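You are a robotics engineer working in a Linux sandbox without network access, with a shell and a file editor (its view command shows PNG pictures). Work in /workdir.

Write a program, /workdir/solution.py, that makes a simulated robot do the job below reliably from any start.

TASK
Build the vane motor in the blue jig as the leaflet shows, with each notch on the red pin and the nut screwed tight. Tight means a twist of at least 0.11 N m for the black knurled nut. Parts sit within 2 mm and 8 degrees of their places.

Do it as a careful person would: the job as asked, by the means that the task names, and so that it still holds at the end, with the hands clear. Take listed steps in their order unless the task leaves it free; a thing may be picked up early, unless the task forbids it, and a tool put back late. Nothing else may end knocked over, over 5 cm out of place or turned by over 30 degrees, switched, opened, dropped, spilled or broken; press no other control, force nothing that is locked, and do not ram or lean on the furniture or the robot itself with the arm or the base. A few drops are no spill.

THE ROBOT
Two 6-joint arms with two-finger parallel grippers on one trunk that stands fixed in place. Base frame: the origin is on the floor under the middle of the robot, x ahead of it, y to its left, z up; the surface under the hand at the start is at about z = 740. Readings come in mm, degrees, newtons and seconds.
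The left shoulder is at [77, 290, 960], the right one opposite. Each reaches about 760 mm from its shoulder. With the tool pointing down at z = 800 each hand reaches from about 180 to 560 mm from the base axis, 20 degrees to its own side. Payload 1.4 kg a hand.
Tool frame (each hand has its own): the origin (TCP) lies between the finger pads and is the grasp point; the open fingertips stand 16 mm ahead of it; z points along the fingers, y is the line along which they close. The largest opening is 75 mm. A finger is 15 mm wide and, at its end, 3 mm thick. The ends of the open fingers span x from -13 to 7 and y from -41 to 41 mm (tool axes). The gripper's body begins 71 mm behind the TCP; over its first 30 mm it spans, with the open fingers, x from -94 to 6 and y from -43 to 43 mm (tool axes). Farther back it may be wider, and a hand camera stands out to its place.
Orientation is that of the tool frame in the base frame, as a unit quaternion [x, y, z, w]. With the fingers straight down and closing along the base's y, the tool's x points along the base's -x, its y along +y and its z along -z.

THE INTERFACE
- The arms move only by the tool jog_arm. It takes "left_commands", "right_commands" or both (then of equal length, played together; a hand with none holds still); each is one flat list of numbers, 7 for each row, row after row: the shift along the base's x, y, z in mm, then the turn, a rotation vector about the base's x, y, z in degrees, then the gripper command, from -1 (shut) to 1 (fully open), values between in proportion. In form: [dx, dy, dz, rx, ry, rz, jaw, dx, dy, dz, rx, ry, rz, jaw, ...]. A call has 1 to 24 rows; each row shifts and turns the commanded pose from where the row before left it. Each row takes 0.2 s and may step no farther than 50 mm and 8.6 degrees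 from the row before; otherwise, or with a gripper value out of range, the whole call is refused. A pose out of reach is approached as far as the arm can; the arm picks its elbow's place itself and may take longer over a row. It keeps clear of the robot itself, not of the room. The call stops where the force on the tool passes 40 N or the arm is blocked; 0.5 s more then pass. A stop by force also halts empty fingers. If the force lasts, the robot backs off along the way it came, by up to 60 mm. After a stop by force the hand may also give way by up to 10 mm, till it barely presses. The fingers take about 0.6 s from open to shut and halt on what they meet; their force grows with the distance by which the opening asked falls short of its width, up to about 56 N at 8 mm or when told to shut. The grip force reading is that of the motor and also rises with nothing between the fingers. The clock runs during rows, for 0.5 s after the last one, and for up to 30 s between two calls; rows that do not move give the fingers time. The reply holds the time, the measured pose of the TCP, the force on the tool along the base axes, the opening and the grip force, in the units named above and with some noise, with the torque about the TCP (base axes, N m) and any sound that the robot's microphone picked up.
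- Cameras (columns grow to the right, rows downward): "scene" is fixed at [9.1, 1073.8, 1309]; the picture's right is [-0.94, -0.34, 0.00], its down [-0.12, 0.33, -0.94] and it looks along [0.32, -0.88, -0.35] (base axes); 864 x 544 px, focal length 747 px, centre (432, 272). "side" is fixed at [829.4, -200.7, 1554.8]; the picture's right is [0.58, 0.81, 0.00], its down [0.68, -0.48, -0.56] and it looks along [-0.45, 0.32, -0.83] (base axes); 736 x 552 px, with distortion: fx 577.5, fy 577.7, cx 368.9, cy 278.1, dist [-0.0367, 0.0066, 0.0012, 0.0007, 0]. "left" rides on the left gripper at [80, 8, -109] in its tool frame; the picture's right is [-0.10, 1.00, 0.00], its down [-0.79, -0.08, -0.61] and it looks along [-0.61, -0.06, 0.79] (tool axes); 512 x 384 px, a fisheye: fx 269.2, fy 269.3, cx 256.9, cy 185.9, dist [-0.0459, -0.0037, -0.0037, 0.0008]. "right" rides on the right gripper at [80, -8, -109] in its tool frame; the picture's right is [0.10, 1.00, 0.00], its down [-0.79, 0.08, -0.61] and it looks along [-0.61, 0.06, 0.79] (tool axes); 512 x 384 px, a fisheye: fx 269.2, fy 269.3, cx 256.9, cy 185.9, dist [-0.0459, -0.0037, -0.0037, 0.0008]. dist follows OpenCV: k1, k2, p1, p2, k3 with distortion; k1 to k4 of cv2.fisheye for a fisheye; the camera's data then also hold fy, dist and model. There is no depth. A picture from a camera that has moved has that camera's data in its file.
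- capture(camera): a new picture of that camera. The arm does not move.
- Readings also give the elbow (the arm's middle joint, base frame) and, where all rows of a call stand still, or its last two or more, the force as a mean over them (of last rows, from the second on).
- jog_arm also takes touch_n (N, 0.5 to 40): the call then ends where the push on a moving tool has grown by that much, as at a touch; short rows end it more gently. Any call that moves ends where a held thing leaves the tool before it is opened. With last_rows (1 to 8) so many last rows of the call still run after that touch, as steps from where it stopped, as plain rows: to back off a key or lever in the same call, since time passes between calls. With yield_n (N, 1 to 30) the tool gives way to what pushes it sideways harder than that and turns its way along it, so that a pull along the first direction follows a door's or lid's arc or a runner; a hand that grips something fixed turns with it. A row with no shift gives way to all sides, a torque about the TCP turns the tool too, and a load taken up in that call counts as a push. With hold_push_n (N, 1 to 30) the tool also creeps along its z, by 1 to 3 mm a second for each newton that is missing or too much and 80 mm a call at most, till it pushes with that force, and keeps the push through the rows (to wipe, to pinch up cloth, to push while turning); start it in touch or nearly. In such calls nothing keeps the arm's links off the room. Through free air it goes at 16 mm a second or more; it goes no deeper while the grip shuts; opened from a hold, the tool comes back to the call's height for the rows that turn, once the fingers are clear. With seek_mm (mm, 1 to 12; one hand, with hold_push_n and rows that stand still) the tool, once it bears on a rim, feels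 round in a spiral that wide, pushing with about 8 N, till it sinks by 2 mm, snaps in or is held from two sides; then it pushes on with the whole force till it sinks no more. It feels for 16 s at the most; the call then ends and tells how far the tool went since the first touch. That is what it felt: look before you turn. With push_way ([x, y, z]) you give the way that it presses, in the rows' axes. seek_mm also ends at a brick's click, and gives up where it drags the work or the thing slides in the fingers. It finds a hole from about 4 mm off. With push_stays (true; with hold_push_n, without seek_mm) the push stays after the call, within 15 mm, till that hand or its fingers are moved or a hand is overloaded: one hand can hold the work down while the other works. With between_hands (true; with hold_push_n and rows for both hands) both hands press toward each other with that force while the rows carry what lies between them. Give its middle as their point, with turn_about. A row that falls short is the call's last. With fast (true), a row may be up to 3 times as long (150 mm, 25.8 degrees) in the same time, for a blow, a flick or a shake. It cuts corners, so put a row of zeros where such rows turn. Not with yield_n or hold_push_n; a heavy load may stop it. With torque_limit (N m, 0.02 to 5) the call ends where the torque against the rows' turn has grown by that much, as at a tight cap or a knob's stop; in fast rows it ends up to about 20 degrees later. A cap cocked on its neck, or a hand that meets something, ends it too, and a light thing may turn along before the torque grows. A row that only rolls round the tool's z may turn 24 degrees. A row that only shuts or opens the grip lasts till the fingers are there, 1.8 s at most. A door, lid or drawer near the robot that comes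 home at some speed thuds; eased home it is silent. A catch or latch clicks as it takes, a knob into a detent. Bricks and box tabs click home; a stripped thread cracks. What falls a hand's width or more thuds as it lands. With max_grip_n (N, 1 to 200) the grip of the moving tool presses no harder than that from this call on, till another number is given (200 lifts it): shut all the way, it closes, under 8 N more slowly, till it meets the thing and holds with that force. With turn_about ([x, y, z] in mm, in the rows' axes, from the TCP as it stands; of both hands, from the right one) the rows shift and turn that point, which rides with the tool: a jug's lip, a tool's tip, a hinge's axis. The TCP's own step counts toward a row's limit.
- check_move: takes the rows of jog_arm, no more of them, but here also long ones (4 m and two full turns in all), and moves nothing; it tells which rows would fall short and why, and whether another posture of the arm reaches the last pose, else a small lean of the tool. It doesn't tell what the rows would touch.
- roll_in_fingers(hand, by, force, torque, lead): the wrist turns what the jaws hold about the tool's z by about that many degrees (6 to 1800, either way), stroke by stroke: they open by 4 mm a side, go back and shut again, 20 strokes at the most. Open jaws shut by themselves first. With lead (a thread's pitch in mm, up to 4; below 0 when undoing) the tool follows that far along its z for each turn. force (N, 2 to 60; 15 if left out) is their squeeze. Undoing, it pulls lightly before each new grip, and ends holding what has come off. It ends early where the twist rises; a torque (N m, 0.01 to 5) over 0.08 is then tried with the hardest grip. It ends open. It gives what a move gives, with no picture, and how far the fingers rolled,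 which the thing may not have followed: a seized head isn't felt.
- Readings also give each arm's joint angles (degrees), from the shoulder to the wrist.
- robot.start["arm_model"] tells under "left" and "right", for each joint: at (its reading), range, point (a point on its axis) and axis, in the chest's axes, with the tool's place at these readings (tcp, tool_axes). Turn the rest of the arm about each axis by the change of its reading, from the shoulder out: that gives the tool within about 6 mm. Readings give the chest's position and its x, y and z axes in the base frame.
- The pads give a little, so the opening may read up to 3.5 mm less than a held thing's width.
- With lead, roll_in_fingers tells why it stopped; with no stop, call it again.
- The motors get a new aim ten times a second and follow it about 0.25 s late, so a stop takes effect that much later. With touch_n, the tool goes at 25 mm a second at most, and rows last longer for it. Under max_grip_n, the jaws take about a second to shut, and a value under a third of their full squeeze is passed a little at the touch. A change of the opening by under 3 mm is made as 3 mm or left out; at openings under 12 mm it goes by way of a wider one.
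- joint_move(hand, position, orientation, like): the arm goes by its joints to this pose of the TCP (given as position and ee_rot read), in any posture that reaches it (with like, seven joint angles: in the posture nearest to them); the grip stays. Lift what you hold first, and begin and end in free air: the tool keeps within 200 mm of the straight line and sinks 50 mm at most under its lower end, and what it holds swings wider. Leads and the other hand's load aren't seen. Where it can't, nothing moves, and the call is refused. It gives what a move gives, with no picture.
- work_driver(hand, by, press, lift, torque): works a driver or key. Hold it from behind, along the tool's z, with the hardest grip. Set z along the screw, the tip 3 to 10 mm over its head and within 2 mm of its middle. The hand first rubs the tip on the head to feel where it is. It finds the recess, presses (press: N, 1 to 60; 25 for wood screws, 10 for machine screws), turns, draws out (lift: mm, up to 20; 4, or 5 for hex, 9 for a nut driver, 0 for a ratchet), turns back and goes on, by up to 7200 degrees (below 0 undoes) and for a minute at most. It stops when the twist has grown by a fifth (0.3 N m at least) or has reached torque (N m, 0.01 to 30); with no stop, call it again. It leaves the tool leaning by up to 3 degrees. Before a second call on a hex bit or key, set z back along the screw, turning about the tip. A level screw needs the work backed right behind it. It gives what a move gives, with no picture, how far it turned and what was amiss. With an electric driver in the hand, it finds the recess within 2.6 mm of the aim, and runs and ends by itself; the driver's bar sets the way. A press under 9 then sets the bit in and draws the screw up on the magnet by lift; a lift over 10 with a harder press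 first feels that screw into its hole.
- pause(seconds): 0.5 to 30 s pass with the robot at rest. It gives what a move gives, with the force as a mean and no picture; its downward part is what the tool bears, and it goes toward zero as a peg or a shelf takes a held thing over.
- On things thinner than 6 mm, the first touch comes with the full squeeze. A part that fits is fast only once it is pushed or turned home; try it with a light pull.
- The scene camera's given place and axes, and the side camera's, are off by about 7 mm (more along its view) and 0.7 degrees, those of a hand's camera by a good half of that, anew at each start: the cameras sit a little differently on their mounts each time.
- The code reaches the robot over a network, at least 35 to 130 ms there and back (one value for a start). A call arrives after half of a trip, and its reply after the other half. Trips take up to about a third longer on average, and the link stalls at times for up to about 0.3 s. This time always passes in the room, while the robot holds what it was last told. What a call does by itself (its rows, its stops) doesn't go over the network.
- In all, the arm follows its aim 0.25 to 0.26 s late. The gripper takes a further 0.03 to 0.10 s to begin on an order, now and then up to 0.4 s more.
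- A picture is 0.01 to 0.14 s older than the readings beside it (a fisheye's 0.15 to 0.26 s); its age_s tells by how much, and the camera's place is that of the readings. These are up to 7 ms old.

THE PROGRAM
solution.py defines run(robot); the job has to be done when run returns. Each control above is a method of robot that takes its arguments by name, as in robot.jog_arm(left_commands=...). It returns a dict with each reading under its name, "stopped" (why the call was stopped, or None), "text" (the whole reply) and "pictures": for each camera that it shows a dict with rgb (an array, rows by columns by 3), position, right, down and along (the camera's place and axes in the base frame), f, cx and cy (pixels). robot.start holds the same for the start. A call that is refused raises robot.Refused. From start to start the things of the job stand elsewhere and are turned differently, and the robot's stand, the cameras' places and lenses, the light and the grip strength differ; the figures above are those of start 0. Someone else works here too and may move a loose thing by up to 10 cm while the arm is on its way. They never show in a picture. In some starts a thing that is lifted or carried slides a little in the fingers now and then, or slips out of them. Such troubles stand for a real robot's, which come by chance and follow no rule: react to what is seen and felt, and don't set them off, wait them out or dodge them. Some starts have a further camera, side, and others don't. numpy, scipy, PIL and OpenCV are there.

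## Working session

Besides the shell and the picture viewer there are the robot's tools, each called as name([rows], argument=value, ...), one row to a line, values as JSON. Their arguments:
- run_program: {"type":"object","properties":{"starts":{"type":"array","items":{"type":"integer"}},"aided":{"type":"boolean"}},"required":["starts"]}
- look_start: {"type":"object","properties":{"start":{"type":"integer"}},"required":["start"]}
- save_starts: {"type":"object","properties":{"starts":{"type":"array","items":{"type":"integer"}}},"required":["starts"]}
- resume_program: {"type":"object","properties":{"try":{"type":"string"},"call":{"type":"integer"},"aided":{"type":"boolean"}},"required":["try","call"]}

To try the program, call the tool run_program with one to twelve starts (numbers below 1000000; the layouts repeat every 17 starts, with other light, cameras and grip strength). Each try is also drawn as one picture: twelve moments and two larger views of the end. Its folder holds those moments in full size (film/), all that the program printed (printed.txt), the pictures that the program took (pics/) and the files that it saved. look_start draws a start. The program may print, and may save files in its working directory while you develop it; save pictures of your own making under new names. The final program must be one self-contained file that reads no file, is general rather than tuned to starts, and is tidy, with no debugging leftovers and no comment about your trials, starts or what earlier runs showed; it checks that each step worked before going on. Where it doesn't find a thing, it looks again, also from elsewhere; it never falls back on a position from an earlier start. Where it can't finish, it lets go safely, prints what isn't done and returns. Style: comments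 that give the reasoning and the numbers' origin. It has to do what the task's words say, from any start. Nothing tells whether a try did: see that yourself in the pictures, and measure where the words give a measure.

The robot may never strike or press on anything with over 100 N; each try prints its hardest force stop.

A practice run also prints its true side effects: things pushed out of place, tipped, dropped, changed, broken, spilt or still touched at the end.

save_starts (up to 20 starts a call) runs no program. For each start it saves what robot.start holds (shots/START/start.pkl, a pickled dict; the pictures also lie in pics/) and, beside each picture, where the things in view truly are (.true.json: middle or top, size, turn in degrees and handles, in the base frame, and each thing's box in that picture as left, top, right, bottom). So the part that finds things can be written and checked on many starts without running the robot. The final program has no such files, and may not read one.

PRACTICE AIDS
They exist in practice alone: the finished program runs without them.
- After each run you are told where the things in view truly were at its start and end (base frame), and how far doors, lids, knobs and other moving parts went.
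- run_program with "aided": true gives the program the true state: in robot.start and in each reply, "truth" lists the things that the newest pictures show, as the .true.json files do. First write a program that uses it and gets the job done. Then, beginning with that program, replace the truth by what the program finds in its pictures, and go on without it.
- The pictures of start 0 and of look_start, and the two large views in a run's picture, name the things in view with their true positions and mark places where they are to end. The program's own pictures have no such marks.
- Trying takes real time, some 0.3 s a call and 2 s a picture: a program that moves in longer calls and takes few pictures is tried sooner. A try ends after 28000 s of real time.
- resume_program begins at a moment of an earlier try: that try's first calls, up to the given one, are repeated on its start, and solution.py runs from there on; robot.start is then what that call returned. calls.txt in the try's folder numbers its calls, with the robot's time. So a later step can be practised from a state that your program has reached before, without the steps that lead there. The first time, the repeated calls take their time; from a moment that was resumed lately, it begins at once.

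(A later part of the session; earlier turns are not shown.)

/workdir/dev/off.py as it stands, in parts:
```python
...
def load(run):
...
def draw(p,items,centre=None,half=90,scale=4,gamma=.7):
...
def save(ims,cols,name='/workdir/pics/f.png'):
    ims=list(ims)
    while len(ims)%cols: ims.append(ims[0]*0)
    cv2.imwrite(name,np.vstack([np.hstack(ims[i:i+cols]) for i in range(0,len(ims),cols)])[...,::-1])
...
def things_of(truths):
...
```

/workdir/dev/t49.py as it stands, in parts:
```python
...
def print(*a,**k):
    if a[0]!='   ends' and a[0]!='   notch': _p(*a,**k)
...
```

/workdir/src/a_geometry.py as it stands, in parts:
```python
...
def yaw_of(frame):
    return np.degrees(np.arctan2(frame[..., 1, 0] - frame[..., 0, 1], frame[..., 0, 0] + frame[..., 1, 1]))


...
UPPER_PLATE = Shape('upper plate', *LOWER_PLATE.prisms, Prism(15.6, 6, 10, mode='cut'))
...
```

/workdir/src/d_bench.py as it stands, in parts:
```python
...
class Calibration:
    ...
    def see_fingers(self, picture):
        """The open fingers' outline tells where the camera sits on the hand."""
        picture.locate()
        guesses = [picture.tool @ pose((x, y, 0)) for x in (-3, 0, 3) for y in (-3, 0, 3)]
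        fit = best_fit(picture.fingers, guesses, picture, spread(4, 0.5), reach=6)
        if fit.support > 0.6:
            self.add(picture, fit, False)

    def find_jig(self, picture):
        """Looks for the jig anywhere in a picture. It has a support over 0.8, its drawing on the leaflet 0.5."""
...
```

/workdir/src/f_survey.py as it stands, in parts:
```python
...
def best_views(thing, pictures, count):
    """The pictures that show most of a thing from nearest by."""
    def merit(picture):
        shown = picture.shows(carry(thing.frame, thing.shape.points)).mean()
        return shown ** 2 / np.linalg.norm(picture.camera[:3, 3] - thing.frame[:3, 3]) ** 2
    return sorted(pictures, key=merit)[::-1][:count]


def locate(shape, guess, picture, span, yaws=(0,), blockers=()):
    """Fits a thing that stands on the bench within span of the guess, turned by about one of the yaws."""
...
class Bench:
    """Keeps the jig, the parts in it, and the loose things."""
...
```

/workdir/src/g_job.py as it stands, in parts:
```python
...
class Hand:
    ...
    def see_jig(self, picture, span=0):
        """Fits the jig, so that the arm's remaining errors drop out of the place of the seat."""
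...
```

```bash
cd /workdir && cat src/a_geometry.py
```

```text
"""Builds the vane motor in the blue jig, part by part, as the leaflet shows.

The arms are soft and their readings are degrees off, while the parts fit
within half a millimetre. So every thing is located by fitting the edges of its
model to the hand cameras' pictures, each arm is calibrated on the fixed jig,
and the last tenths of a millimetre are left to light contact.

Lengths are in mm. Poses are 4 x 4 matrices. Angles are in radians, except for
yaws, leans and the constants, which are in degrees.
"""
import itertools

import cv2
import numpy as np
from scipy.ndimage import uniform_filter1d
from scipy.spatial.transform import Rotation

TABLE = 740.0  # height of the bench top, as the task gives it
UP = np.array([0.0, 0.0, 1.0])


class Trouble(Exception):
    """A step did not work; the text says what was seen or felt."""


class Lost(Trouble):
    """The thing is neither in the fingers nor where it was."""


# ---------------------------------------------------------------- poses
# Most of these also take whole arrays of poses, so that many grips can be judged at once.

CROSS = np.cross(np.eye(3)[:, None], np.eye(3))


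def skew(vector):
    return np.einsum('ijk,...j->...ik', CROSS, vector)


def rotation(vector):
    turn, angle = skew(vector), np.linalg.norm(vector, axis=-1)[..., None, None] / np.pi
    return np.eye(3) + np.sinc(angle) * turn + np.sinc(angle / 2) ** 2 / 2 * turn @ turn


def rotation_vector(matrix):
    sine = np.einsum('ijk,...kj->...i', CROSS, matrix) / 2
    angle = np.arctan2(np.linalg.norm(sine, axis=-1), (np.einsum('...ii', matrix) - 1) / 2)
    return sine / np.sinc(angle / np.pi)[..., None]


def squared(axes):
    """The rotation whose columns are nearest to three rounded axes."""
    left, _, right = np.linalg.svd(np.transpose(axes))
    return left @ right


def pose(position=(0, 0, 0), axes=np.eye(3)):
    result = np.zeros(np.broadcast_shapes(np.shape(position)[:-1], axes.shape[:-2]) + (4, 4))
    result[..., :3, :3], result[..., :3, 3], result[..., 3, 3] = axes, position, 1
    return result


def upright(x, y, z, yaw=0.0):
    return pose((x, y, z), rotation(UP * np.radians(yaw)))


def inverse(frame):
    return np.linalg.inv(frame)


def carry(frame, points):
    return np.asarray(points) @ frame[:3, :3].T + frame[:3, 3]


def moved(frame, twist):
    """The frame shifted by twist[:3] and turned about its origin by twist[3:]."""
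    return pose(frame[..., :3, 3] + twist[..., :3], rotation(twist[..., 3:]) @ frame[..., :3, :3])


def raised(frame, height):
    return pose(UP * height) @ frame


def gap(start, end):
    """The twist that moves one frame onto another."""
    turn = end[..., :3, :3] @ start[..., :3, :3].swapaxes(-1, -2)
    return np.concatenate([end[..., :3, 3] - start[..., :3, 3], rotation_vector(turn)], -1)


def lever(offset):
    """Turns a twist about one point into the twist about a point that lies at this offset."""
    result = np.eye(6)
    result[:3, 3:] = -skew(offset)
    return result


def yaw_of(frame):
    return np.degrees(np.arctan2(frame[..., 1, 0] - frame[..., 0, 1], frame[..., 0, 0] + frame[..., 1, 1]))


def tilt_of(frame):
    return np.degrees(np.arccos(np.clip(frame[2, 2], -1, 1)))


def wrapped(degrees, period=360):
    return (degrees + period / 2) % period - period / 2


def ramp(value, low, high):
    """0 at low and beyond, 1 at high and beyond."""
    return np.clip((value - low) / (high - low), 0, 1)


def apart(first, second):
    """Level distance between two frames."""
    return np.linalg.norm(first[:2, 3] - second[:2, 3])


def hoop(radius, height, angles=range(0, 360, 10)):
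    """Points on a level circle round the z axis."""
    angles = np.radians(angles)
    return np.c_[radius * np.cos(angles), radius * np.sin(angles), np.full(len(angles), height)]


def tool_axes(yaw, lean):
    """Fingers down with their wide side toward yaw, the tips swung forward by lean."""
    return rotation(UP * np.radians(yaw)) @ rotation([0, np.pi - np.radians(lean), 0])


def heading(tool):
    """The yaw that tool_axes was given."""
    return yaw_of(tool * [-1, 1, -1, 1])


def spread(shift, turn):
    """Six standard deviations of a pose, from millimetres and degrees."""
    return np.r_[np.ones(3) * shift, np.ones(3) * np.radians(turn)]


# ---------------------------------------------------------------- models of the things

SPACING = 1.6  # between samples on an edge: 3 pixels at the fingertips


class Prism:
    """An upright column, round (size is a radius) or square-cornered (two sides)."""

    def __init__(self, size, foot, top, at=(0, 0), mode='add'):
        self.round = np.isscalar(size)
        self.half = size if self.round else np.array(size) / 2
        self.foot, self.top, self.at, self.mode = foot, top, np.array(at, float), mode

    def holds(self, points):
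        x, y, z = points[:, 0] - self.at[0], points[:, 1] - self.at[1], points[:, 2]
        if self.round:
            within = x * x + y * y < self.half ** 2
        else:
            within = (np.abs(x) < self.half[0]) & (np.abs(y) < self.half[1])
        return within & (z > self.foot) & (z < self.top)

    def levels(self):
        """Heights at which upright edges are sampled; too short ones are left out."""
        count = int((self.top - self.foot) / SPACING)
        return np.linspace(self.foot, self.top, count + 2)[1:-1] if count > 2 else []

    def edges(self):
        """Rows of a point and the normals of the two faces that meet in it."""
        if self.round:
            angles = np.linspace(0, 2 * np.pi, int(2 * np.pi * self.half / SPACING) + 4, False)
            rim = [(self.half * n, n) for n in np.c_[np.cos(angles), np.sin(angles)]]
        else:
            rim = [(self.half * (side * n + along * n[::-1]), side * n)
                   for n in np.eye(2) for side in (1, -1)
                   for along in np.linspace(-1, 1, int(2 * self.half @ n[::-1] / SPACING) + 3)[1:-1]]
        rows = [[*(xy + self.at), z, *n, 0, *UP] for z in (self.foot, self.top) for xy, n in rim]
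        if not self.round:
            rows += [[*(self.half * [x, y] + self.at), z, 1, 0, 0, 0, 1, 0]
                     for x in (1, -1) for y in (1, -1) for z in self.levels()]
        return np.array(rows)


class Shape:
    """A thing made of prisms, with its foot at z = 0 and any notch toward +x."""

    def __init__(self, name, *prisms):
        self.name, self.prisms = name, prisms
        rows = [prism.edges() for prism in prisms]
        source = np.repeat(np.arange(len(rows)), [len(row) for row in rows])
        points, first, second = np.split(np.concatenate(rows), 3, axis=1)
        self.low, self.high = points.min(0) - 0.1, points.max(0) + 0.1
        # A real edge has matter in one or three of the four quarters round it.
        quarters = sum(self.holds(points + 0.05 * (a * first + b * second)).astype(int)
                       for a in (1, -1) for b in (1, -1))
        painted = np.array([p.mode == 'paint' for p in prisms])[source] & (quarters == 2)
        real = (quarters % 2 == 1) | (painted & ~self.holds(points + 0.05 * UP))
        real &= (points[:, 2] > 0) | (name != 'holder')  # its white foot is lost in its own shadow
        self.points, self.tangents = points[real], np.cross(second, first)[real]
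        self.source = source[real]
        self.radius = np.linalg.norm(self.points[:, :2], axis=1).max()
        # The outline is what shows from straight above, and so from most sides.
        self.outline = (self.tangents[:, 2] == 0) & (self.points[:, 2] > 1)
        for way in ([0.1, 0, 1], [-0.1, 0, 1], [0, 0.1, 1], [0, -0.1, 1]):
            self.outline &= ~self.hides(self.points, 1e4 * np.array(way))

    def holds(self, points):
        result = ((points > self.low) & (points < self.high)).all(-1)
        near, solid = points[result], np.zeros(result.sum(), bool)
        for prism in self.prisms:
            if prism.mode != 'paint':
                solid[prism.holds(near)] = prism.mode == 'add'
        result[result] = solid
        return result

    def covers(self, points, margin=0.0):
        """Which points lie under or over the shape, or within the margin of that."""
        xy, result = points[..., :2], False
        for prism in self.prisms:
            if prism.mode == 'add' and prism.round:
                result |= np.linalg.norm(xy - prism.at, axis=-1) < prism.half + margin
            elif prism.mode == 'add':
                result |= (np.abs(xy - prism.at) < prism.half + margin).all(-1)
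        return result

    def hides(self, points, eye):
        """Which points (in this shape's frame) it hides from the eye."""
        rays = eye - points
        rays /= np.linalg.norm(rays, axis=1)[:, None]
        steps = np.r_[0.3, 1, np.arange(2, 110, 1.7)]
        return self.holds(points[:, None] + rays[:, None] * steps[:, None]).any(1)

    def seen_from(self, eye):
        """Points, tangents and prism numbers of the edges and silhouettes in view."""
        rows = [np.c_[self.points, self.tangents, self.source]]
        for number, prism in enumerate(self.prisms):
            if prism.round and prism.mode == 'add':
                way = eye[:2] - prism.at
                opening = np.arccos(min(1, prism.half / np.linalg.norm(way)))
                for angle in np.arctan2(way[1], way[0]) + np.array([opening, -opening]):
                    xy = prism.at + prism.half * np.array([np.cos(angle), np.sin(angle)])
                    rows += [[[*xy, z, *UP, number]] for z in prism.levels()]
        rows = np.concatenate(rows)
        rows = rows[~self.hides(rows[:, :3], eye)]
        return rows[:, :3], rows[:, 3:6], rows[:, 6]

    def profile(self, eye):
        """Points and tangents of the edges by which the shape is sought."""
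        return self.points[self.outline], self.tangents[self.outline]


class Fallen(Shape):
    """A shape that lies on its side. posture: the upright model's frame. prisms: its rough bulk."""

    def __init__(self, standing, posture, *prisms):
        super().__init__(standing.name, *prisms)
        self.standing, self.posture = standing, posture

    def seen_from(self, eye):
        points, tangents, source = self.standing.seen_from(carry(inverse(self.posture), eye))
        return carry(self.posture, points), tangents @ self.posture[:3, :3].T, source

    def profile(self, eye):
        return self.seen_from(eye)[:2]


# The sizes were measured by fitting these models to pictures from many sides.
RED_PIN = (27.74, 0)
JIG = Shape(
    'jig', Prism((89, 89), 0, 5.7), Prism((133, 23), 0, 4.7),
    Prism(4.15, 4.7, 7.4, (57, 0)), Prism(4.15, 4.7, 7.4, (-57, 0)), Prism(39.7, 5.7, 23.7),
    Prism(15.6, 19.5, 23.7, mode='cut'), Prism((9.5, 9.5), 8, 19.5, mode='cut'),
    Prism(2.3, 23.7, 64, RED_PIN),
    Prism(2.42, 23.7, 64, (-24.26, 20.55)), Prism(2.42, 23.7, 64, (-24.26, -20.55)))
BEARING = Shape('bearing', Prism(14, 0, 8), Prism(6.5, 0, 8, mode='cut'),
                Prism(11.8, 0, 8, mode='paint'), Prism(8.4, 0, 8, mode='paint'))
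LOWER_PLATE = Shape('lower plate', Prism(29, 0, 10), Prism(7, 0, 10, mode='cut'),
                    Prism((8, 6.1), 0, 10, (28.6, 0), 'cut'))
UPPER_PLATE = Shape('upper plate', *LOWER_PLATE.prisms, Prism(15.6, 6, 10, mode='cut'))
CYLINDER = Shape('cylinder', Prism(29, 0, 24), Prism(22.4, 0, 24, (-2, 0), 'cut'),
                 Prism((8, 6.1), 0, 24, (28.6, 0), 'cut'))
ROTOR = Shape(
    'rotor', Prism(19.7, 26.2, 49.5),
    *(Prism((14, 4.8), 26.2, 49.5, (x, 0), 'cut') for x in (16.2, -16.2)),
    *(Prism((4.8, 14), 26.2, 49.5, (0, y), 'cut') for y in (16.2, -16.2)),
    Prism(5.9, 49.5, 62.5), Prism(3.8, 62.5, 76), Prism(5.9, 12, 26.2), Prism((8, 8), 0, 12))
# A toppled rotor rests between two of its slots; its thread points toward +x.
FALLEN = Fallen(ROTOR, pose(UP * 19.7, rotation([0, np.pi / 2, 0])) @ upright(0, 0, -37.85, 45),
                Prism((23.3, 39.4), 0, 39.4), Prism((76, 12), 14, 26))
VANE = Shape('vane', Prism((10, 4), 0, 23))
NUT = Shape('nut', Prism(13.4, 5.5, 16), Prism(11.1, 0, 5.5), Prism(3.7, 0, 16, mode='cut'))
HOLDER = Shape('holder', Prism((192, 48), 0, 10.7), Prism((48, 48), 0, 32.7, (72, 0)),
               Prism(6.5, 10, 32.7, (72, 0), 'cut'))
PLATES = (LOWER_PLATE, UPPER_PLATE)
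NOTCH, POCKET, THREAD, SQUARE = 2, 3, 6, 8  # the numbers of those prisms in their shapes
VANE_SLOTS = (-80, -46, -12, 22)  # along the holder; each vane stands across it, 4 mm over its foot


class Thing:
    """A shape and where it is believed to be; for a vane in the holder, also its slot."""

    def __init__(self, shape, frame, slot=None):
        self.shape, self.frame, self.slot = shape, frame, slot
        self.balked = []  # the headings of grips that have failed on it


TIPS = np.array([[7, 0, 16], [-6, 0, 16]])  # the ends of the fingertips' edge, in the tool frame


class Fingers:
    """The gripper at one opening, in the tool frame, as measured in its own pictures."""

    DEPTHS = [-16, 0, 8, 12, 20, 35, 52]                 # behind the TCP
    THICK = [2.8, 5.6, 6.9, 7.7, 11.05, 17.2, 24.5]
    BACK = [-6, -21, -29, -33, -41, -60, -96]            # the wide side's edge
    FRONT = 7                                            # the flat side, toward the camera

    def __init__(self, opening):
        self.half = opening / 2

    def corners(self, side):
        return np.array([[x, side * (self.half + y), -depth]
                         for depth, thick, back in zip(self.DEPTHS, self.THICK, self.BACK)
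                         for x, y in ((self.FRONT, 0), (self.FRONT, thick), (back, 0))])

    def clearance(self, points):
        """About how far the nearest of the points is from fingers, body, camera and its rod."""
        x, y, depth = points[..., 0], np.abs(points[..., 1]) - self.half, -points[..., 2]
        finger = np.max([x - self.FRONT, 0.7 * (np.interp(depth, self.DEPTHS, self.BACK) - x),
                         -y, y - np.interp(depth, self.DEPTHS, self.THICK), -16 - depth], axis=0)
        body = np.max([50 - depth, x - 10, -98 - x, y + self.half - 65], axis=0)
        camera = (np.abs((points - [87, 0, -118]) @ rotation([0, -0.66, 0])) - [24, 26, 14]).max(-1)
        rod = np.max([110 - depth, x - 105, -x, y + self.half - 22], axis=0)
        return np.min([finger, body, camera, rod], axis=(0, -1))

    def seen_from(self, eye):
        """The silhouettes: the flat side's outer edge, the inner face's far edge, the tip."""
        rows = []
        for side in (1, -1):
            outer = np.arange(-14.5, 42, 1.5)
            outer = np.c_[0 * outer + self.FRONT,
                          side * (self.half + np.interp(outer, self.DEPTHS, self.THICK)), -outer]
            inner = np.linspace([-12, side * (self.half + 0.7), 11], [-40, side * (self.half + 0.7), -30], 25)
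            tip = np.linspace([7, side * (self.half + 1.2), 16], [7, side * (self.half + 1.8), 16], 8)
            rows += [np.c_[line, np.gradient(line, axis=0)] for line in (outer, inner, tip)]
        rows = np.concatenate(rows)
        return rows[:, :3], rows[:, 3:] / np.linalg.norm(rows[:, 3:], axis=1)[:, None], 0 * rows[:, 0]
```

```bash
cd /workdir && cat dev/off.py && cat dev/t49.py && cat dev/ed.py && ls && ls tries 2>/dev/null | tail -20
```

```text
import pickle,time,sys,glob,re
for f in sorted(glob.glob('/workdir/src/*.py')): exec(compile(open(f).read(),f,'exec'))
np.set_printoptions(precision=2,suppress=True,linewidth=200)
def load(run):
    st,log,notes=pickle.load(open(f'/workdir/runs/{run}/log.pkl','rb'))
    class R: start=st
    arms=[Arm(R,h) for h in('left','right')]; pics=[]
    for i,(name,k,r) in enumerate(log):
        if name=='capture':
            A=arms[k['camera']=='right']; p=Picture(A,r['pictures'][A.hand]); p.call=i+1; pics.append(p)
        elif 'left_position' in r:
            for A in arms: A.note(r)
    return st,log,notes,arms,pics
def draw(p,items,centre=None,half=90,scale=4,gamma=.7):
    if centre is None: x0,y0,x1,y1=0,0,512,280
    else:
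        u=p.project(np.array(centre,float)[None])[0]; x0=int(np.clip(u[0]-half,0,512-2*half)); y0=int(np.clip(u[1]-half,0,384-2*half)); x1,y1=x0+2*half,y0+2*half
    im=cv2.resize(((p.rgb[y0:y1,x0:x1]/255)**gamma*255).astype(np.uint8),None,fx=scale,fy=scale,interpolation=cv2.INTER_CUBIC)
    for k,(sh,fr,*bl) in enumerate(items):
        P=usable_edges(sh,fr,p,bl[0] if bl else ())[0]
        for u in p.project(carry(fr,P))[::2]: cv2.circle(im,tuple(int(v) for v in np.round((u-[x0,y0]+.5)*scale-.5)),1,[(255,0,255),(0,255,0),(255,255,0)][k%3],-1)
    return im
def save(ims,cols,name='/workdir/pics/f.png'):
    ims=list(ims)
    while len(ims)%cols: ims.append(ims[0]*0)
    cv2.imwrite(name,np.vstack([np.hstack(ims[i:i+cols]) for i in range(0,len(ims),cols)])[...,::-1])
import io
def ck(run,n):
    n=max(c for c in (int(re.findall(r'ck_(\d+)',f)[0]) for f in glob.glob(f'/workdir/runs/{run}/ck_*')) if c<=n)
    class U(pickle.Unpickler):
        def persistent_load(s,k): return globals().get(k)
    return U(open(f'/workdir/runs/{run}/ck_{n}.pkl','rb')).load()[0]
def pictures_of(run,job,first=0,last=10**6):
    st,log,notes=pickle.load(open(f'/workdir/runs/{run}/log.pkl','rb')); pics={}
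    for i,(name,k,r) in enumerate(log):
        if name=='capture':
            if first<=i+1<=last: A=job.arms[k['camera']=='right']; pics[i+1]=Picture(A,r['pictures'][A.hand]); pics[i+1].truth=r.get('truth')
        elif 'left_position' in r and i<last:
            for A in job.arms: A.note(r)
    return log,notes,pics
def scatter(x,y,title,xr,yr,c=None,size=(400,330)):
    im=np.full((size[1],size[0],3),255,np.uint8); P=lambda a,b:(int((a-xr[0])/(xr[1]-xr[0])*size[0]),int((yr[1]-b)/(yr[1]-yr[0])*size[1]))
    for v in np.arange(np.ceil(xr[0]),xr[1]): cv2.line(im,P(v,yr[0]),P(v,yr[1]),(220,)*3 if v else (120,)*3)
    for v in np.arange(np.ceil(yr[0]*2)/2,yr[1],.5): cv2.line(im,P(xr[0],v),P(xr[1],v),(220,)*3 if v else (120,)*3)
    for i,(a,b) in enumerate(zip(x,y)):
        t=0.5 if c is None else float(np.clip(c[i],0,1)); cv2.circle(im,P(a,b),2,(int(255*t),int(160*(1-abs(2*t-1))),int(255*(1-t))),-1)
    cv2.putText(im,title,(4,14),0,.5,(0,0,0),1); cv2.rectangle(im,(0,0),(size[0]-1,size[1]-1),(0,0,0)); return im
SURVEYS={s:glob.glob(f'/workdir/runs/01[56]_start{102+s}')[0].split('/')[-1] for s in range(17)}
def things_of(truths):
    T={}
    for tr in truths:
        for t in (tr or []): T[(t['name'],round(t['centre'][0]/6),round(t['centre'][1]/6))]=t
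    out=[]
    for (n,*_),t in T.items():
        c=t['centre']
        sh={'ball bearing':BEARING,'black knurled nut':NUT,'bronze end plate':LOWER_PLATE if t.get('tilt',0)>90 else UPPER_PLATE,'dark motor cylinder':CYLINDER,'slotted rotor':ROTOR,'fibre vane':VANE,'nylon parts holder':HOLDER}.get(n)
        if sh and not any(o.shape is sh and np.hypot(*(o.frame[:2,3]-c[:2]))<5 for o in out): out.append(Thing(sh,upright(c[0],c[1],744 if sh is VANE else 740,t['yaw']+(-90 if sh is HOLDER else 180))))
    return out
def surveyed(s):
    run=SURVEYS[s]; st,log,notes=pickle.load(open(f'/workdir/runs/{run}/log.pkl','rb')); job=ck(run,len(log)); b=job.bench
    b.holder=b.loose[0]; P=np.concatenate([carry(t.frame,t.shape.points) for t in b.things()]); b.corners=np.array([P.min(0),P.max(0)])
    for t in b.loose:
        if not hasattr(t,'slot'): t.slot=None
        t.balked=[]
    for a in job.arms: a.bend=29
    b.edge=b.calibration.jig[1,3]+178; job.spanner=None; job.failures=0
    return job
class _L:
    log=[]; notes=[]; base=0
LOG=_L
def drawfit(p,shape,frame,box=(0,0,512,280),scale=3,blockers=(),gamma=.8):
    x0,y0,x1,y1=box
    im=cv2.resize(((p.rgb[y0:y1,x0:x1]/255)**gamma*255).astype(np.uint8),None,fx=scale,fy=scale,interpolation=cv2.INTER_CUBIC)
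    P,T,S=usable_edges(shape,frame,p,blockers); px,n,_=p.across(carry(frame,P),T@frame[:3,:3].T); off,st=p.nearest_edges(px,n,3)
    c=lambda u:tuple(int(v) for v in np.round((u-[x0,y0]+.5)*scale-.5))
    for u,nn,o,s in zip(px,n,off,st):
        if s>0: cv2.line(im,c(u),c(u+nn*o*3),(0,0,255),1)
        cv2.circle(im,c(u),1,(0,200,0) if s>0 and abs(o)<.8 else (255,0,255),-1)
    return im
exec(open('/workdir/dev/off.py').read())
class R: pass
import builtins
_p=print
def print(*a,**k):
    if a[0]!='   ends' and a[0]!='   notch': _p(*a,**k)
if sys.argv[1]=='f':
  D={run:pickle.load(open(f'/tmp/lying_{run}.pkl','rb')) for run in ('030_start182','026_start137','029_start174')}
  for run,(job,pics,x,t) in D.items():
    b=job.bench; P=list(pics.values()); print('####',run,x,list(pics))
    b.loose=[o for o in b.loose if o.shape.name!='rotor']
    near=[p for p in P if np.linalg.norm(p.camera[:3,3]-x)<300 and p.shows(x[None])[0]][-3:]
    for S in (near,P[:16]):
        t0=time.time(); th=b.spot(ROTOR,S,False); print('  ->',th and (th.shape is FALLEN,th.frame[:2,3]-x[:2]),round(time.time()-t0))
else:
  for s in range(int(sys.argv[1]),17,2):
    job=surveyed(s); b=job.bench; log,notes,pics=pictures_of(SURVEYS[s],job); x=[o for o in b.loose if o.shape is ROTOR][0].frame[:3,3]
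    LOOKS[ROTOR]=(49.5,lambda m:0*m.warm); b.loose=[o for o in b.loose if o.shape.name not in('rotor','nut','vane')]
    print('####',s,x); t0=time.time(); th=b.spot(ROTOR,list(pics.values()),False); print('  ->',th and (th.shape is FALLEN,th.frame[:2,3]-x[:2]),round(time.time()-t0))
def sub(path, old, new):
    path='/workdir/src/'+[f for f in __import__('os').listdir('/workdir/src') if f.startswith(path)][0]
    s=open(path).read()
    assert s.count(old)==1, (path, old[:70], s.count(old))
    open(path,'w').write(s.replace(old,new))
def between(path, first, last, new):
    """replaces from `first` up to (not including) `last`"""
    path='/workdir/src/'+[f for f in __import__('os').listdir('/workdir/src') if f.startswith(path)][0]
    s=open(path).read(); assert s.count(first)==1,(first,s.count(first)); a=s.index(first); b=s.index(last,a+1) if last else len(s)
    open(path,'w').write(s[:a]+new+s[b:])
build.py
crops.py
dev
lay.py
mont.py
old
pics
runs
shots
solution.py
src
src_bak10
src_bak11
src_bak6
src_bak7
src_bak8
src_bak9
start0
```

```bash
cd /workdir && cat src/c_arm.py
```

```text
# ---------------------------------------------------------------- the arms

JOINTS = [0, 1, 3, 4, 5, 6]  # of the seven that the robot lists, one is fixed
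SHOULDER, ELBOW, WRIST = 1, 2, [3, 4, 5]
# How far friction lets each joint trail its aim, measured by small steps; each arm refines it.
TRAIL = np.radians([0.25, 0.75, 0.6, 0.45, 0.5, 0.35])
# A pulse of one row moves a wrist joint once it passes the trail, then by 1 / 2.3 of the rest.
PULSE_GAIN = 2.3
STIFFNESS = np.array([80, 80, 80, 40, 10, 10]) * 1000.0  # N mm per radian, from the force readings
SAFE = TABLE + 100  # the tallest thing, the finished motor, stands 88 mm high
# The robot lets no corner of the open fingers, the gripper or the camera come
# nearer than x = 163 under z = 860, where its own beam is, nor within 70 mm of the
# axis of the arm's own shoulder (found with check_move).
BEAM_X, BEAM_Z, MAST = 163 + 4, 860 + 8, 70 + 25
HAND = np.array([[x, side * y, z, 1] for side in (1, -1) for x, y, z in (
    (7, 44, 16), (-6, 44, 16), (7, 56, -35), (-60, 56, -35), (10, 65, -50), (-98, 65, -50),
    (104, 18, -118), (95, 18, -97))]).T
# An arm's unknown errors, in this order, and how large each tends to be.
OFFSET, SAG, BASE, EYE = slice(0, 6), slice(6, 12), slice(12, 15), slice(15, 21)
ERROR_SIZES = np.r_[np.radians([2.5] * 6), np.radians([0.01, 0.3, 0.3, 0.6, 0.6, 0.01]) / 100,
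                    [8, 5, 5], spread(4, 0.4)]


class Kinematics:
    """Where one arm's tool is for given joint readings, as the motors have it and in truth."""

    def __init__(self, start, hand):
        self.hand, self.side = hand, 1 if hand == 'left' else -1
        model, camera = start['arm_model'][hand], start['pictures'][hand]
        chest = pose(start['chest position'], squared(start['chest axes']))
        self.zero = np.radians(model['at'])[JOINTS]
        self.limits = np.radians(model['range'])[JOINTS].T
        self.pivots = carry(chest, model['point'])[JOINTS]
        axes = np.array(model['axis'])[JOINTS] @ chest[:3, :3].T
        self.axes = axes / np.linalg.norm(axes, axis=1)[:, None]
        self.home = chest @ pose(model['tcp'], squared(model['tool_axes']))
        self.mount = inverse(self.home) @ pose(
            camera['position'], squared([camera['right'], camera['down'], camera['along']]))
        self.errors = np.zeros(len(ERROR_SIZES))
        self.bend = 29  # the least for the elbow: a straighter arm creeps, and reads forces that are not there

    def chain(self, joints):
        """The tool's pose by the model, and its twist for a unit turn of each joint."""
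        turns, pivots = rotation(self.axes * (joints - self.zero)[..., None]), self.pivots[..., None]
        links = pose((pivots - turns @ pivots)[..., 0], turns)
        frames = np.stack(list(itertools.accumulate(np.moveaxis(links, -3, 0), np.matmul)), -3)
        tool = frames[..., -1, :, :] @ self.home
        axes = frames[..., :3, :3] @ self.axes[..., None]
        arms = (frames[..., :3, :3] @ pivots)[..., 0] + frames[..., :3, 3] - tool[..., None, :3, 3]
        return tool, np.concatenate([skew(arms) @ axes, axes], -2)[..., 0].swapaxes(-1, -2)

    def solve(self, frame, joints):
        """Joint angles for a pose, starting from the given ones, and whether they reach it."""
        weight = np.array([1, 1, 1, 200, 200, 200])
        for _ in range(16):
            tool, slopes = self.chain(joints)
            error, slopes = (gap(tool, frame) * weight)[..., None], slopes.swapaxes(-1, -2) * weight
            size = np.linalg.norm(error, axis=-2, keepdims=True)
            if size.max() < 0.02:
                break
            normal = slopes @ slopes.swapaxes(-1, -2) + np.eye(6) * np.minimum(100, 5 * size)
            step = np.linalg.solve(normal, slopes @ error)[..., 0]
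            step *= 0.6 / np.maximum(0.6, np.abs(step).max(-1, keepdims=True))
            joints = np.clip(joints + step, *self.limits)
        return joints, size[..., 0, 0] < 0.02

    def levers(self, joints):
        """The lever of the hand's weight about each joint; the weight sits 100 mm behind the TCP."""
        tool, slopes = self.chain(joints)
        return -(slopes[..., :3, :] + 100 * skew(tool[..., :3, 2]) @ slopes[..., 3:, :])[..., 2, :]

    def true_joints(self, joints):
        joints = joints + self.errors[OFFSET]
        return joints + self.errors[SAG] * self.levers(joints)

    def truly(self, joints):
        return pose(self.errors[BASE]) @ self.chain(self.true_joints(joints))[0]

    def eye(self):
        """The camera in the tool frame."""
        return moved(self.mount, self.errors[EYE])

    def joints_for(self, frames):
        """The readings at which the tool is truly at these poses, and the degrees left to any limit.

        Those are -inf where a pose is out of reach.
        """
        way = frames[..., :2, 3] - self.pivots[0, :2]
        azimuth = np.degrees(np.arctan2(way[..., 1], way[..., 0]))
        roll = wrapped(heading(frames) - azimuth)
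        guess = np.stack(np.broadcast_arrays(-self.side * azimuth, 40, 75, 60, 90, self.side * roll), -1)
        joints, reached = self.solve(pose(-self.errors[BASE]) @ frames, np.radians(guess))
        joints = joints - self.errors[SAG] * self.levers(joints) - self.errors[OFFSET]
        low = np.maximum(self.limits[0], np.radians([-180, -180, self.bend, -180, 0, -180]))
        room = np.degrees(np.minimum(joints - low, self.limits[1] - joints).min(-1))
        x, y, z, _ = np.moveaxis(self.chain(joints)[0] @ HAND, -2, 0)
        clear = (((x > BEAM_X) | (z > BEAM_Z)) & (np.hypot(x - self.pivots[0, 0], y - self.pivots[0, 1]) > MAST)).all(-1)
        return joints, np.where(reached & clear, room, -np.inf)

    def hidden(self, frames, thing):
        """The share of a thing's top that the beam's edge (x = 157, z = 850 in pictures) hides from the camera."""
        x, _, z = np.moveaxis((frames @ self.mount)[..., :3, 3], -1, 0)
        middle, radius = carry(thing.frame, UP * thing.shape.high[2]), thing.shape.radius + 5
        return ramp(157 + (157 - x) * (850 - middle[2]) / np.maximum(z - 850, 1), middle[0] - radius, middle[0] + radius)

    def reaching(self, frame):
        """The readings for a pose; if it is too far the wrist leans in, if too near the hand moves out."""
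        joints, room = self.joints_for(frame)
        if room > 1:
            return joints
        way = np.r_[frame[:2, 3] - self.pivots[0, :2], 0]
        axis = np.cross(way, UP) / np.linalg.norm(way)
        changes = [change for size in np.r_[0.5:6:0.5, 6:45:3] for change in (
            np.r_[0, 0, 0, np.radians(size) * axis], [2 * size, 0, 0, 0, 0, 0],
            np.r_[0, 0, 0, np.radians(size) * UP], np.r_[0, 0, 0, np.radians(-size) * UP])]
        joints, room = self.joints_for(moved(frame, np.array(changes)))
        if room.max() <= 1:
            raise Trouble(f'the {self.hand} arm cannot reach {frame[:3, 3].round()}')
        return joints[np.argmax(room > 1)]

    def straight(self, start, goal):
        """Joint waypoints, 20 mm apart, of the straight way between two poses."""
        twist = gap(start, goal)
        count = int(np.linalg.norm(twist[:3]) / 20) + 1
        return [self.reaching(moved(start, twist * (k + 1) / count)) for k in range(count)]


class Arm(Kinematics):
    """Moves one arm. Every move is laid out in joint angles, because friction acts joint by joint."""

    def __init__(self, robot, hand):
        super().__init__(robot.start, hand)
        self.robot, self.rows = robot, []
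        self.aim, self.jaw, self.load = self.zero.copy(), 1.0, 0.0
        self.bias, self.trail = np.zeros(6), TRAIL.copy()  # bias: against unmodelled weight
        self.breakaway = TRAIL[WRIST]
        self.adrift = False  # after a stop, until the robot's command is known again
        self.note(robot.start)

    def note(self, reply):
        """Keeps the readings of a reply: the angles, good to 0.06 degrees, refined by the pose."""
        self.reply = reply
        listed = np.radians(reply[self.hand + '_joint angles'])[JOINTS]
        read = pose(reply[self.hand + '_position'], Rotation.from_quat(reply[self.hand + '_ee_rot']).as_matrix())
        tool, slopes = self.chain(listed)
        weight = np.radians(0.06) / spread(0.15, 0.06)
        error, slopes = gap(tool, read) * weight, slopes * weight[:, None]
        self.joints = listed + np.linalg.solve(slopes.T @ slopes + np.eye(6), slopes.T @ error)
        self.opening = reply[self.hand + '_grip_width']

    def tool(self):
        return self.truly(self.joints)

    def slopes_at(self, point):
        """The twist of a point of the tool for a unit turn of each joint."""
        tool, slopes = self.chain(self.true_joints(self.joints))
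        return lever(tool[:3, :3] @ point) @ slopes

    def resting(self, joints):
        """The aims that hold the joints there, midway in their friction, with the load in the hand."""
        return joints + self.bias + self.load * self.chain(joints)[1][..., 2, :] / STIFFNESS

    def queue(self, aims):
        """Adds rows that take the command through these joint aims; a step over the limits is split."""
        for aim in np.clip(aims, *self.limits):
            whole = gap(self.chain(self.aim)[0], self.chain(aim)[0])
            count = int(max(np.linalg.norm(whole[:3]) / 48, np.degrees(np.linalg.norm(whole[3:])) / 8.3)) + 1
            frames = self.chain(np.linspace(self.aim, aim, count + 1))[0]
            self.rows += [[*step[:3], *np.degrees(step[3:]), self.jaw]
                          for step in gap(frames[:-1], frames[1:]).round(9)]
            self.aim = aim

    def order(self, control, **arguments):
        """Calls one of the robot's controls; returns why it fell short, if it did."""
        try:
            self.note(control(**arguments))
            why = self.reply['stopped'] or 'out of reach' * ('out of reach' in self.reply['text'])
        except self.robot.Refused as refusal:
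            why = str(refusal)
        if why:
            if 'torque' not in why: print('!! STOP call', LOG.base + len(LOG.log), why[:70], [line[:150] for line in self.reply['text'].split('\n') if 'out of reach' in line])  # DEBUG
            self.aim, self.adrift = self.joints.copy(), True
        return why

    def play(self, **options):
        """Sends the queued rows. A stop is trouble, except that under a torque limit it is returned."""
        rows, self.rows, why = self.rows, [], ''
        while rows and not why:
            commands = {self.hand + '_commands': np.ravel(rows[:24]).tolist()}
            rows, why = rows[24:], self.order(self.robot.jog_arm, **commands, **options)
        if why and 'torque_limit' in options:
            return why
        if self.adrift:
            self.regain()
        if why:
            raise (Lost if 'left the tool' in why else Trouble)(f'the {self.hand} arm fell short: {why}')
        return ''

    def regain(self):
        """After a stop the robot's command is unknown; a joint move to the present pose sets it anew."""
        self.aim, self.adrift = self.joints.copy(), False
        self.order(self.robot.joint_move, hand=self.hand, position=self.reply[self.hand + '_position'],
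                   orientation=self.reply[self.hand + '_ee_rot'], like=self.reply[self.hand + '_joint angles'])

    def glide(self, path, speed):
        """Queues a ride through joint aims at up to speed (mm/s; 4 mm count as a degree of the tool).

        It always ends at 30 mm/s, so that the joints always trail alike when they stop.
        """
        path = np.array([self.aim, *path])
        twists = (self.chain((path[1:] + path[:-1]) / 2)[1] @ np.diff(path, axis=0)[..., None])[..., 0]
        lengths = np.maximum(np.linalg.norm(twists[:, :3], axis=1), 4 * np.degrees(np.linalg.norm(twists[:, 3:], axis=1)))
        marks = np.r_[0, np.cumsum(lengths + 1e-3)]
        for count in itertools.count(1):
            row = np.arange(count)
            pace = np.minimum(np.minimum(12 + 10 * row, 6 + 7 * row[::-1]), 0.2 * speed)
            if pace.sum() >= marks[-1]:
                break
        at = np.cumsum(pace) / pace.sum() * marks[-1]
        self.queue(np.stack([np.interp(at, marks, column) for column in path.T], 1))

    def follow(self, path, speed=160, free=True, **options):
        """Goes through joint waypoints, each aim leading by what its joint trails.

        free: nothing is touched, so a joint that was running at the end shows by its miss
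        how far off its lead is.
        """
        path = np.array([self.joints, *path])
        steps = np.diff(path, axis=0)
        lead = self.trail * np.tanh(3 * steps / self.trail)
        self.queue([self.resting(path[0]) + lead[0]])
        self.glide(self.resting(path[1:]) + lead, speed)
        self.queue([self.aim] * 2)
        stop = self.play(**options)
        if free and np.linalg.norm(gap(self.truly(path[-1]), self.tool())[:3]) > 12:  # far more than friction explains
            print('!! adrift', LOG.base + len(LOG.log), report(gap(self.truly(path[-1]), self.tool())), np.degrees(self.joints).round())  # DEBUG
            return self.regain()
        miss = np.clip(path[-1] - self.joints, -0.01, 0.01) * (free & (np.abs(steps[-1]) > 1.2 * self.trail))
        self.bias += 0.2 * miss
        self.trail = np.clip(self.trail + 0.2 * miss * np.sign(steps[-1]), 0.5 * TRAIL, 2 * TRAIL)
        LOG.notes.append(('follow', len(LOG.log), steps[-1], path[-1] - self.joints, self.bias.copy(), self.trail.copy(), free, self.load))  # DEBUG
        return stop

    def line(self, goal, speed=80, free=True):
        """Moves the tool straight to a pose."""
        self.follow(self.straight(self.tool(), goal), speed, free)

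    def drop_in(self, goal):
        """Comes down onto a pose anew from 10 mm above: a short, direct move would end in a jump."""
        for rise in (10, 0):
            self.follow([self.reaching(raised(goal, rise))], 60)

    def touch_down(self, goal):
        """Goes down to a pose and beyond, and tells whether something stopped the tool.

        A free move ends at most 4 mm high. The last aim, 14 mm beyond, presses with 6 N.
        """
        for depth in (8, 14):
            self.line(raised(goal, -depth), 30, False)
            if self.tool()[2, 3] > goal[2, 3] - depth + 4.5:
                return True
        return False

    def travel(self, goal, hang=0.0):
        """Goes up to the safe height, across by the joints and down. hang: of a load, under the tips."""
        level = SAFE + 18 + hang
        start = self.tool()
        if apart(start, goal) < 20 and np.linalg.norm(gap(start, goal)[3:]) < 0.15:
            return self.line(goal, 120)
        over = raised(goal, max(0, level - goal[2, 3]))
        path = self.straight(start, raised(start, max(0, level - start[2, 3])))
        for joints in np.linspace(path[-1], self.reaching(over), 9)[1:]:
            between = self.truly(joints)
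            path.append(self.reaching(raised(between, max(0, level - between[2, 3]))))
        self.follow(path + self.straight(over, goal) * int(over[2, 3] > goal[2, 3]))

    def peck(self, goal, point, depth, lift):
        """Brings a point of the tool down onto its goal, aiming depth (mm) beyond it.

        Friction makes a slow push end in a jump of millimetres, but a short pulse moves a
        wrist joint by tenths. So the wrist aims the point (after a lift, if it rests on something)
        and then the shoulder alone comes down. Each millimetre of depth presses with 0.4 N.
        """
        slopes, used = self.slopes_at(point), [SHOULDER, *WRIST]
        error = gap(self.tool() @ pose(point), goal @ pose(point))
        step, start = np.zeros(6), self.joints
        step[used] = np.linalg.solve(slopes[[0, 1, 2, 5]][:, used], error[[0, 1, 2, 5]])
        taps = np.clip(step[WRIST], -0.025, 0.025)
        down = np.eye(6)[SHOULDER] * -np.sign(slopes[2, SHOULDER])
        high = self.resting(start) - lift * down * (self.trail + np.radians(0.8))
        self.queue([high] * (2 if lift else 1))
        high[WRIST] += taps
        pulse = high.copy()
        pulse[WRIST] += self.breakaway * np.tanh(taps / 0.0007) + (PULSE_GAIN - 1) * taps
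        low = high.copy()
        low[SHOULDER] = (self.resting(start) + step + down * (self.trail + depth / abs(slopes[2, SHOULDER])))[SHOULDER]
        self.queue([pulse, high, (high + low) / 2, low, low, low])
        self.play()
        # What a tap fell short by shows how much of the pulse went into breaking away.
        short = (taps - (self.joints - start)[WRIST]) * np.sign(taps) * (np.abs(taps) > 0.001)
        self.breakaway = np.clip(self.breakaway + np.clip(0.7 * short, -0.003, 0.003), 0.002, 0.03)
        LOG.notes.append(('peck', len(LOG.log), step, self.joints - start, self.breakaway.copy()))  # DEBUG

    def set_jaw(self, opening):
        """Sets the opening for the next rows; the 75 mm span the command's range in proportion."""
        self.jaw = opening / 37.5 - 1

    def grip(self, opening):
        """Queues taking the strain off the joints, so that nothing jumps, and then moving the fingers."""
        self.queue([self.resting(self.joints)])
        self.set_jaw(opening)
        self.queue([self.aim] * 2)

    def capture(self):
        return Picture(self, self.robot.capture(camera=self.hand)['pictures'][self.hand])

    def look(self):
        """A picture taken at rest. A stretched arm creeps on for a while, and its pictures lag by degrees."""
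        picture = self.capture()
        for _ in range(4 if np.degrees(self.joints[ELBOW]) < 50 else 0):
            if self.order(self.robot.pause, seconds=0.5):
                self.regain()
            earlier, picture = picture, self.capture()
            if (drift := picture.drift(earlier)) > 0.3: print('   drift', round(drift, 1), round(np.degrees(self.joints[ELBOW])))  # DEBUG
            if picture.drift(earlier) < 0.5:
                break
        return picture
```

```bash
cd /workdir && cat runs/032_start200/trace.txt | cut -c1-200 | tail -70; ls runs/032_start200 | head -30; cat runs/032_start200/printed.txt | tail -20
```

```text
   cal left 511 0.94 [ 0.   0.   0.5  0.9 -0.4  0. ]
   cal left 530 0.96 [ 2.5  1.3 -0.6 -0.  -0.2  0.1]
   cal left 498 0.92 [-0.7  1.6 -1.3 -0.1  0.5  0.1]
   cal left 995 0.86 [-3.  -1.9 -2.4 -0.2  0.4 -0.3]
   cal left 684 0.93 [ 1.6  1.3  0.7 -0.2  0.6  0. ]
   cal left 596 0.92 [-1.3  0.1 -0.6  0.   0.2  0.4]
   cal left 550 0.94 [-1.7 -1.8  0.9  0.6  0.2 -0.2]
   cal left 588 0.93 [ 0.6  0.2  0.2  0.4 -0.2  0.1]
   cal right 845 0.89 [-11.2 -11.2 -12.5  -2.7   2.1   1.4]
   cal right 936 0.91 [ 3.2 -1.  -3.2  0.1 -0.8 -0.8]
   cal right 945 0.91 [-1.8 -1.4  1.  -0.2  0.6 -0.1]
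   cal right 900 0.9 [-6.4  2.  -0.8 -0.3  0.8 -0.1]
   cal right 675 0.92 [1.6 1.5 0.6 0.2 0.4 0.5]
   cal right 588 0.94 [ 0.6 -0.9  1.1  0.1  0.6  0. ]
   cal right 580 0.92 [ 0.3 -0.8  1.  -0.2  0.5 -0. ]
   cal right 605 0.92 [ 0.8 -1.4  0.1 -0.2  0.2  0.1]
  jig views [8, 8]
     holder [457.   35.5] 0.55 [(0.98, 1), (0.98, 1)] 1.03
     holder [383.5  37. ] 0.52 [(0.51, -179), (0.97, -179)] 0.76
     holder [628.  37.] 0.27 [(0.56, 92), (0.52, -88)] 0.31
   notch 102.5 0.68 before 0.6
   notch 102.0 0.35 before 0.7
     lower plate [400. 250.] 0.74 [(0.87, 102), (0.88, 101)] 1.45
   notch -147.0 0.28 before 0.0
   notch -164.0 0.4 before 0.0
     lower plate [544.  278.5] 0.32 [(0.69, -147), (0.6, -164)] 0.51
   notch -16.0 0.24 before -0.0
   notch -35.5 0.38 before 0.0
     lower plate [257.5 353.5] 0.12 [(0.52, 0), (0.37, -36)] 0.34
   notch -147.0 0.28 before 0.0
   notch -164.5 0.41 before 0.0
     upper plate [544.  278.5] 0.32 [(0.67, -147), (0.63, -165)] 0.42
   notch -15.5 0.23 before -0.0
   notch -38.0 0.39 before 0.0
     upper plate [257.5 353.5] 0.12 [(0.52, 0), (0.38, -38)] -0.21
   cal left 488 0.95 [ 0.2 -1.3  1.6  0.1 -0.2 -0. ]
   cal left 556 0.95 [-0.5 -0.6 -1.8 -0.   0.1 -0.3]
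   cal left 482 0.95 [-0.3 -1.8 -3.2 -0.5 -0.  -0.4]
   cal left 680 0.95 [ 0.6  0.9 -0.3 -0.3  0.4  0. ]
   cal left 598 0.91 [-0.5  1.   1.2  0.1  0.2  0.4]
   cal left 550 0.95 [-1.6 -0.8  0.4  0.4  0.4 -0. ]
   cal left 600 0.94 [ 0.3  0.8  0.1  0.4 -0.2  0.2]
   cal right 779 0.9 [-0.9 -1.3  1.5 -0.5  0.1  0.2]
   cal right 416 0.95 [-2.1  1.3 -1.   0.   0.4  0.4]
   cal right 681 0.92 [-1.6  2.   0.4  0.2  0.1  0.1]
   cal right 596 0.92 [ 0.5 -0.8  0.6  0.   0.4 -0.1]
   cal right 577 0.92 [ 0.2 -1.   0.7 -0.1  0.5 -0.1]
   cal right 607 0.95 [ 1.1 -1.2  0.3 -0.1  0.1 -0. ]
  jig views [15, 14]
     holder [461.5  34. ] 0.56 [(0.98, 1), (0.98, 1)] 1.04
     holder [385.  37.] 0.5 [(0.7, -180), (0.48, -179)] 0.59
     holder [670.   50.5] 0.26 [(0.63, 1), (0.66, 6)] 0.4
   notch 102.5 0.71 before 0.6
   notch 102.5 0.68 before 0.5
     lower plate [400. 250.] 0.74 [(0.89, 102), (0.87, 102)] 1.49
   notch -144.5 0.3 before 0.0
   notch -143.0 0.31 before -0.0
     lower plate [544.  278.5] 0.32 [(0.47, -145), (0.44, -143)] 0.42
   notch -42.5 0.33 before 0.0
   notch -15.5 0.28 before -0.0
     lower plate [257.5 352. ] 0.15 [(0.33, -43), (0.45, -15)] 0.35
   notch -142.0 0.28 before -0.0
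   notch -143.0 0.29 before -0.0
     upper plate [544.  278.5] 0.32 [(0.45, -142), (0.42, -143)] 0.07
   notch -40.5 0.34 before 0.0
   notch -122.5 0.32 before 0.0
     upper plate [257.5 352. ] 0.15 [(0.32, -41), (0.43, -123)] -0.29
Not done: fit the bearing, fit the lower plate, fit the rotor, fit the cylinder, fit the vane, fit the vane, fit the vane, fit the vane, fit the upper plate, fit the bearing, fit the nut, tighten the 
calls.txt
film
film.png
log.pkl
pics
printed.txt
solution.py
trace.txt
Not done: fit the bearing, fit the lower plate, fit the rotor, fit the cylinder, fit the vane, fit the vane, fit the vane, fit the vane, fit the upper plate, fit the bearing, fit the nut, tighten the nut. Stopped because the upper plate is not in sight.
calls 69 cpu 77
```

```bash
cd /workdir && cat > dev/t54.py <<'EOF'
exec(open('/workdir/dev/off.py').read())
# rebuild a survey offline from a run's log: calibration from its pictures
def survey_of(run,last=10**6):
    st,log,notes,arms,pics=load(run)
    pics=[p for p in pics if p.call<=last]
    b=Bench(arms); c=b.calibration
    for arm in arms:
        own=[p for p in pics if p.arm is arm]
        first=own[:4][::-1]
        for p in first: c.see_fingers(p)
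        for p in first:
            if c.jig is None: c.jig=c.find_jig(p)
        for p in first+own[4:]: c.see_jig(p)
    for p in pics: p.locate()
    return b,pics,[r.get('truth') for _,_,r in log[:last]]+[st.get('truth')]
if __name__=='__main__':
    import builtins
    b,pics,tr=survey_of('032_start200')
    T=things_of(tr)
    for t in T: print(t.shape.name,t.frame[:2,3],round(yaw_of(t.frame)))
    print(b.calibration.jig[:3,3])
    up=[t for t in T if t.shape is UPPER_PLATE][0]
    V=best_views(up,pics,8)
    save([draw(p,[(UPPER_PLATE,up.frame)],up.frame[:3,3],50,4) for p in V],4)
    print([p.call for p in V])
    for p in pics: p.arm.robot=None
    pickle.dump((b,pics,T),open('/tmp/s200.pkl','wb'))
EOF
python3 dev/t54.py | grep -v "cal "
```

```text
bearing [284.   2.] -93
lower plate [397. 245.] 101
bearing [527.  96.] 73
upper plate [540. 275.] 90
cylinder [331. 142.] -119
rotor [501. 274.] -55
vane [456.  32.] 91
vane [422.  31.] 91
vane [388.  31.] 91
vane [354.  30.] 91
nut [538. 151.] 109
holder [434.  31.] 1
[454.68 154.86 740.  ]
[47, 13, 7, 39, 9, 64, 30, 66]
```

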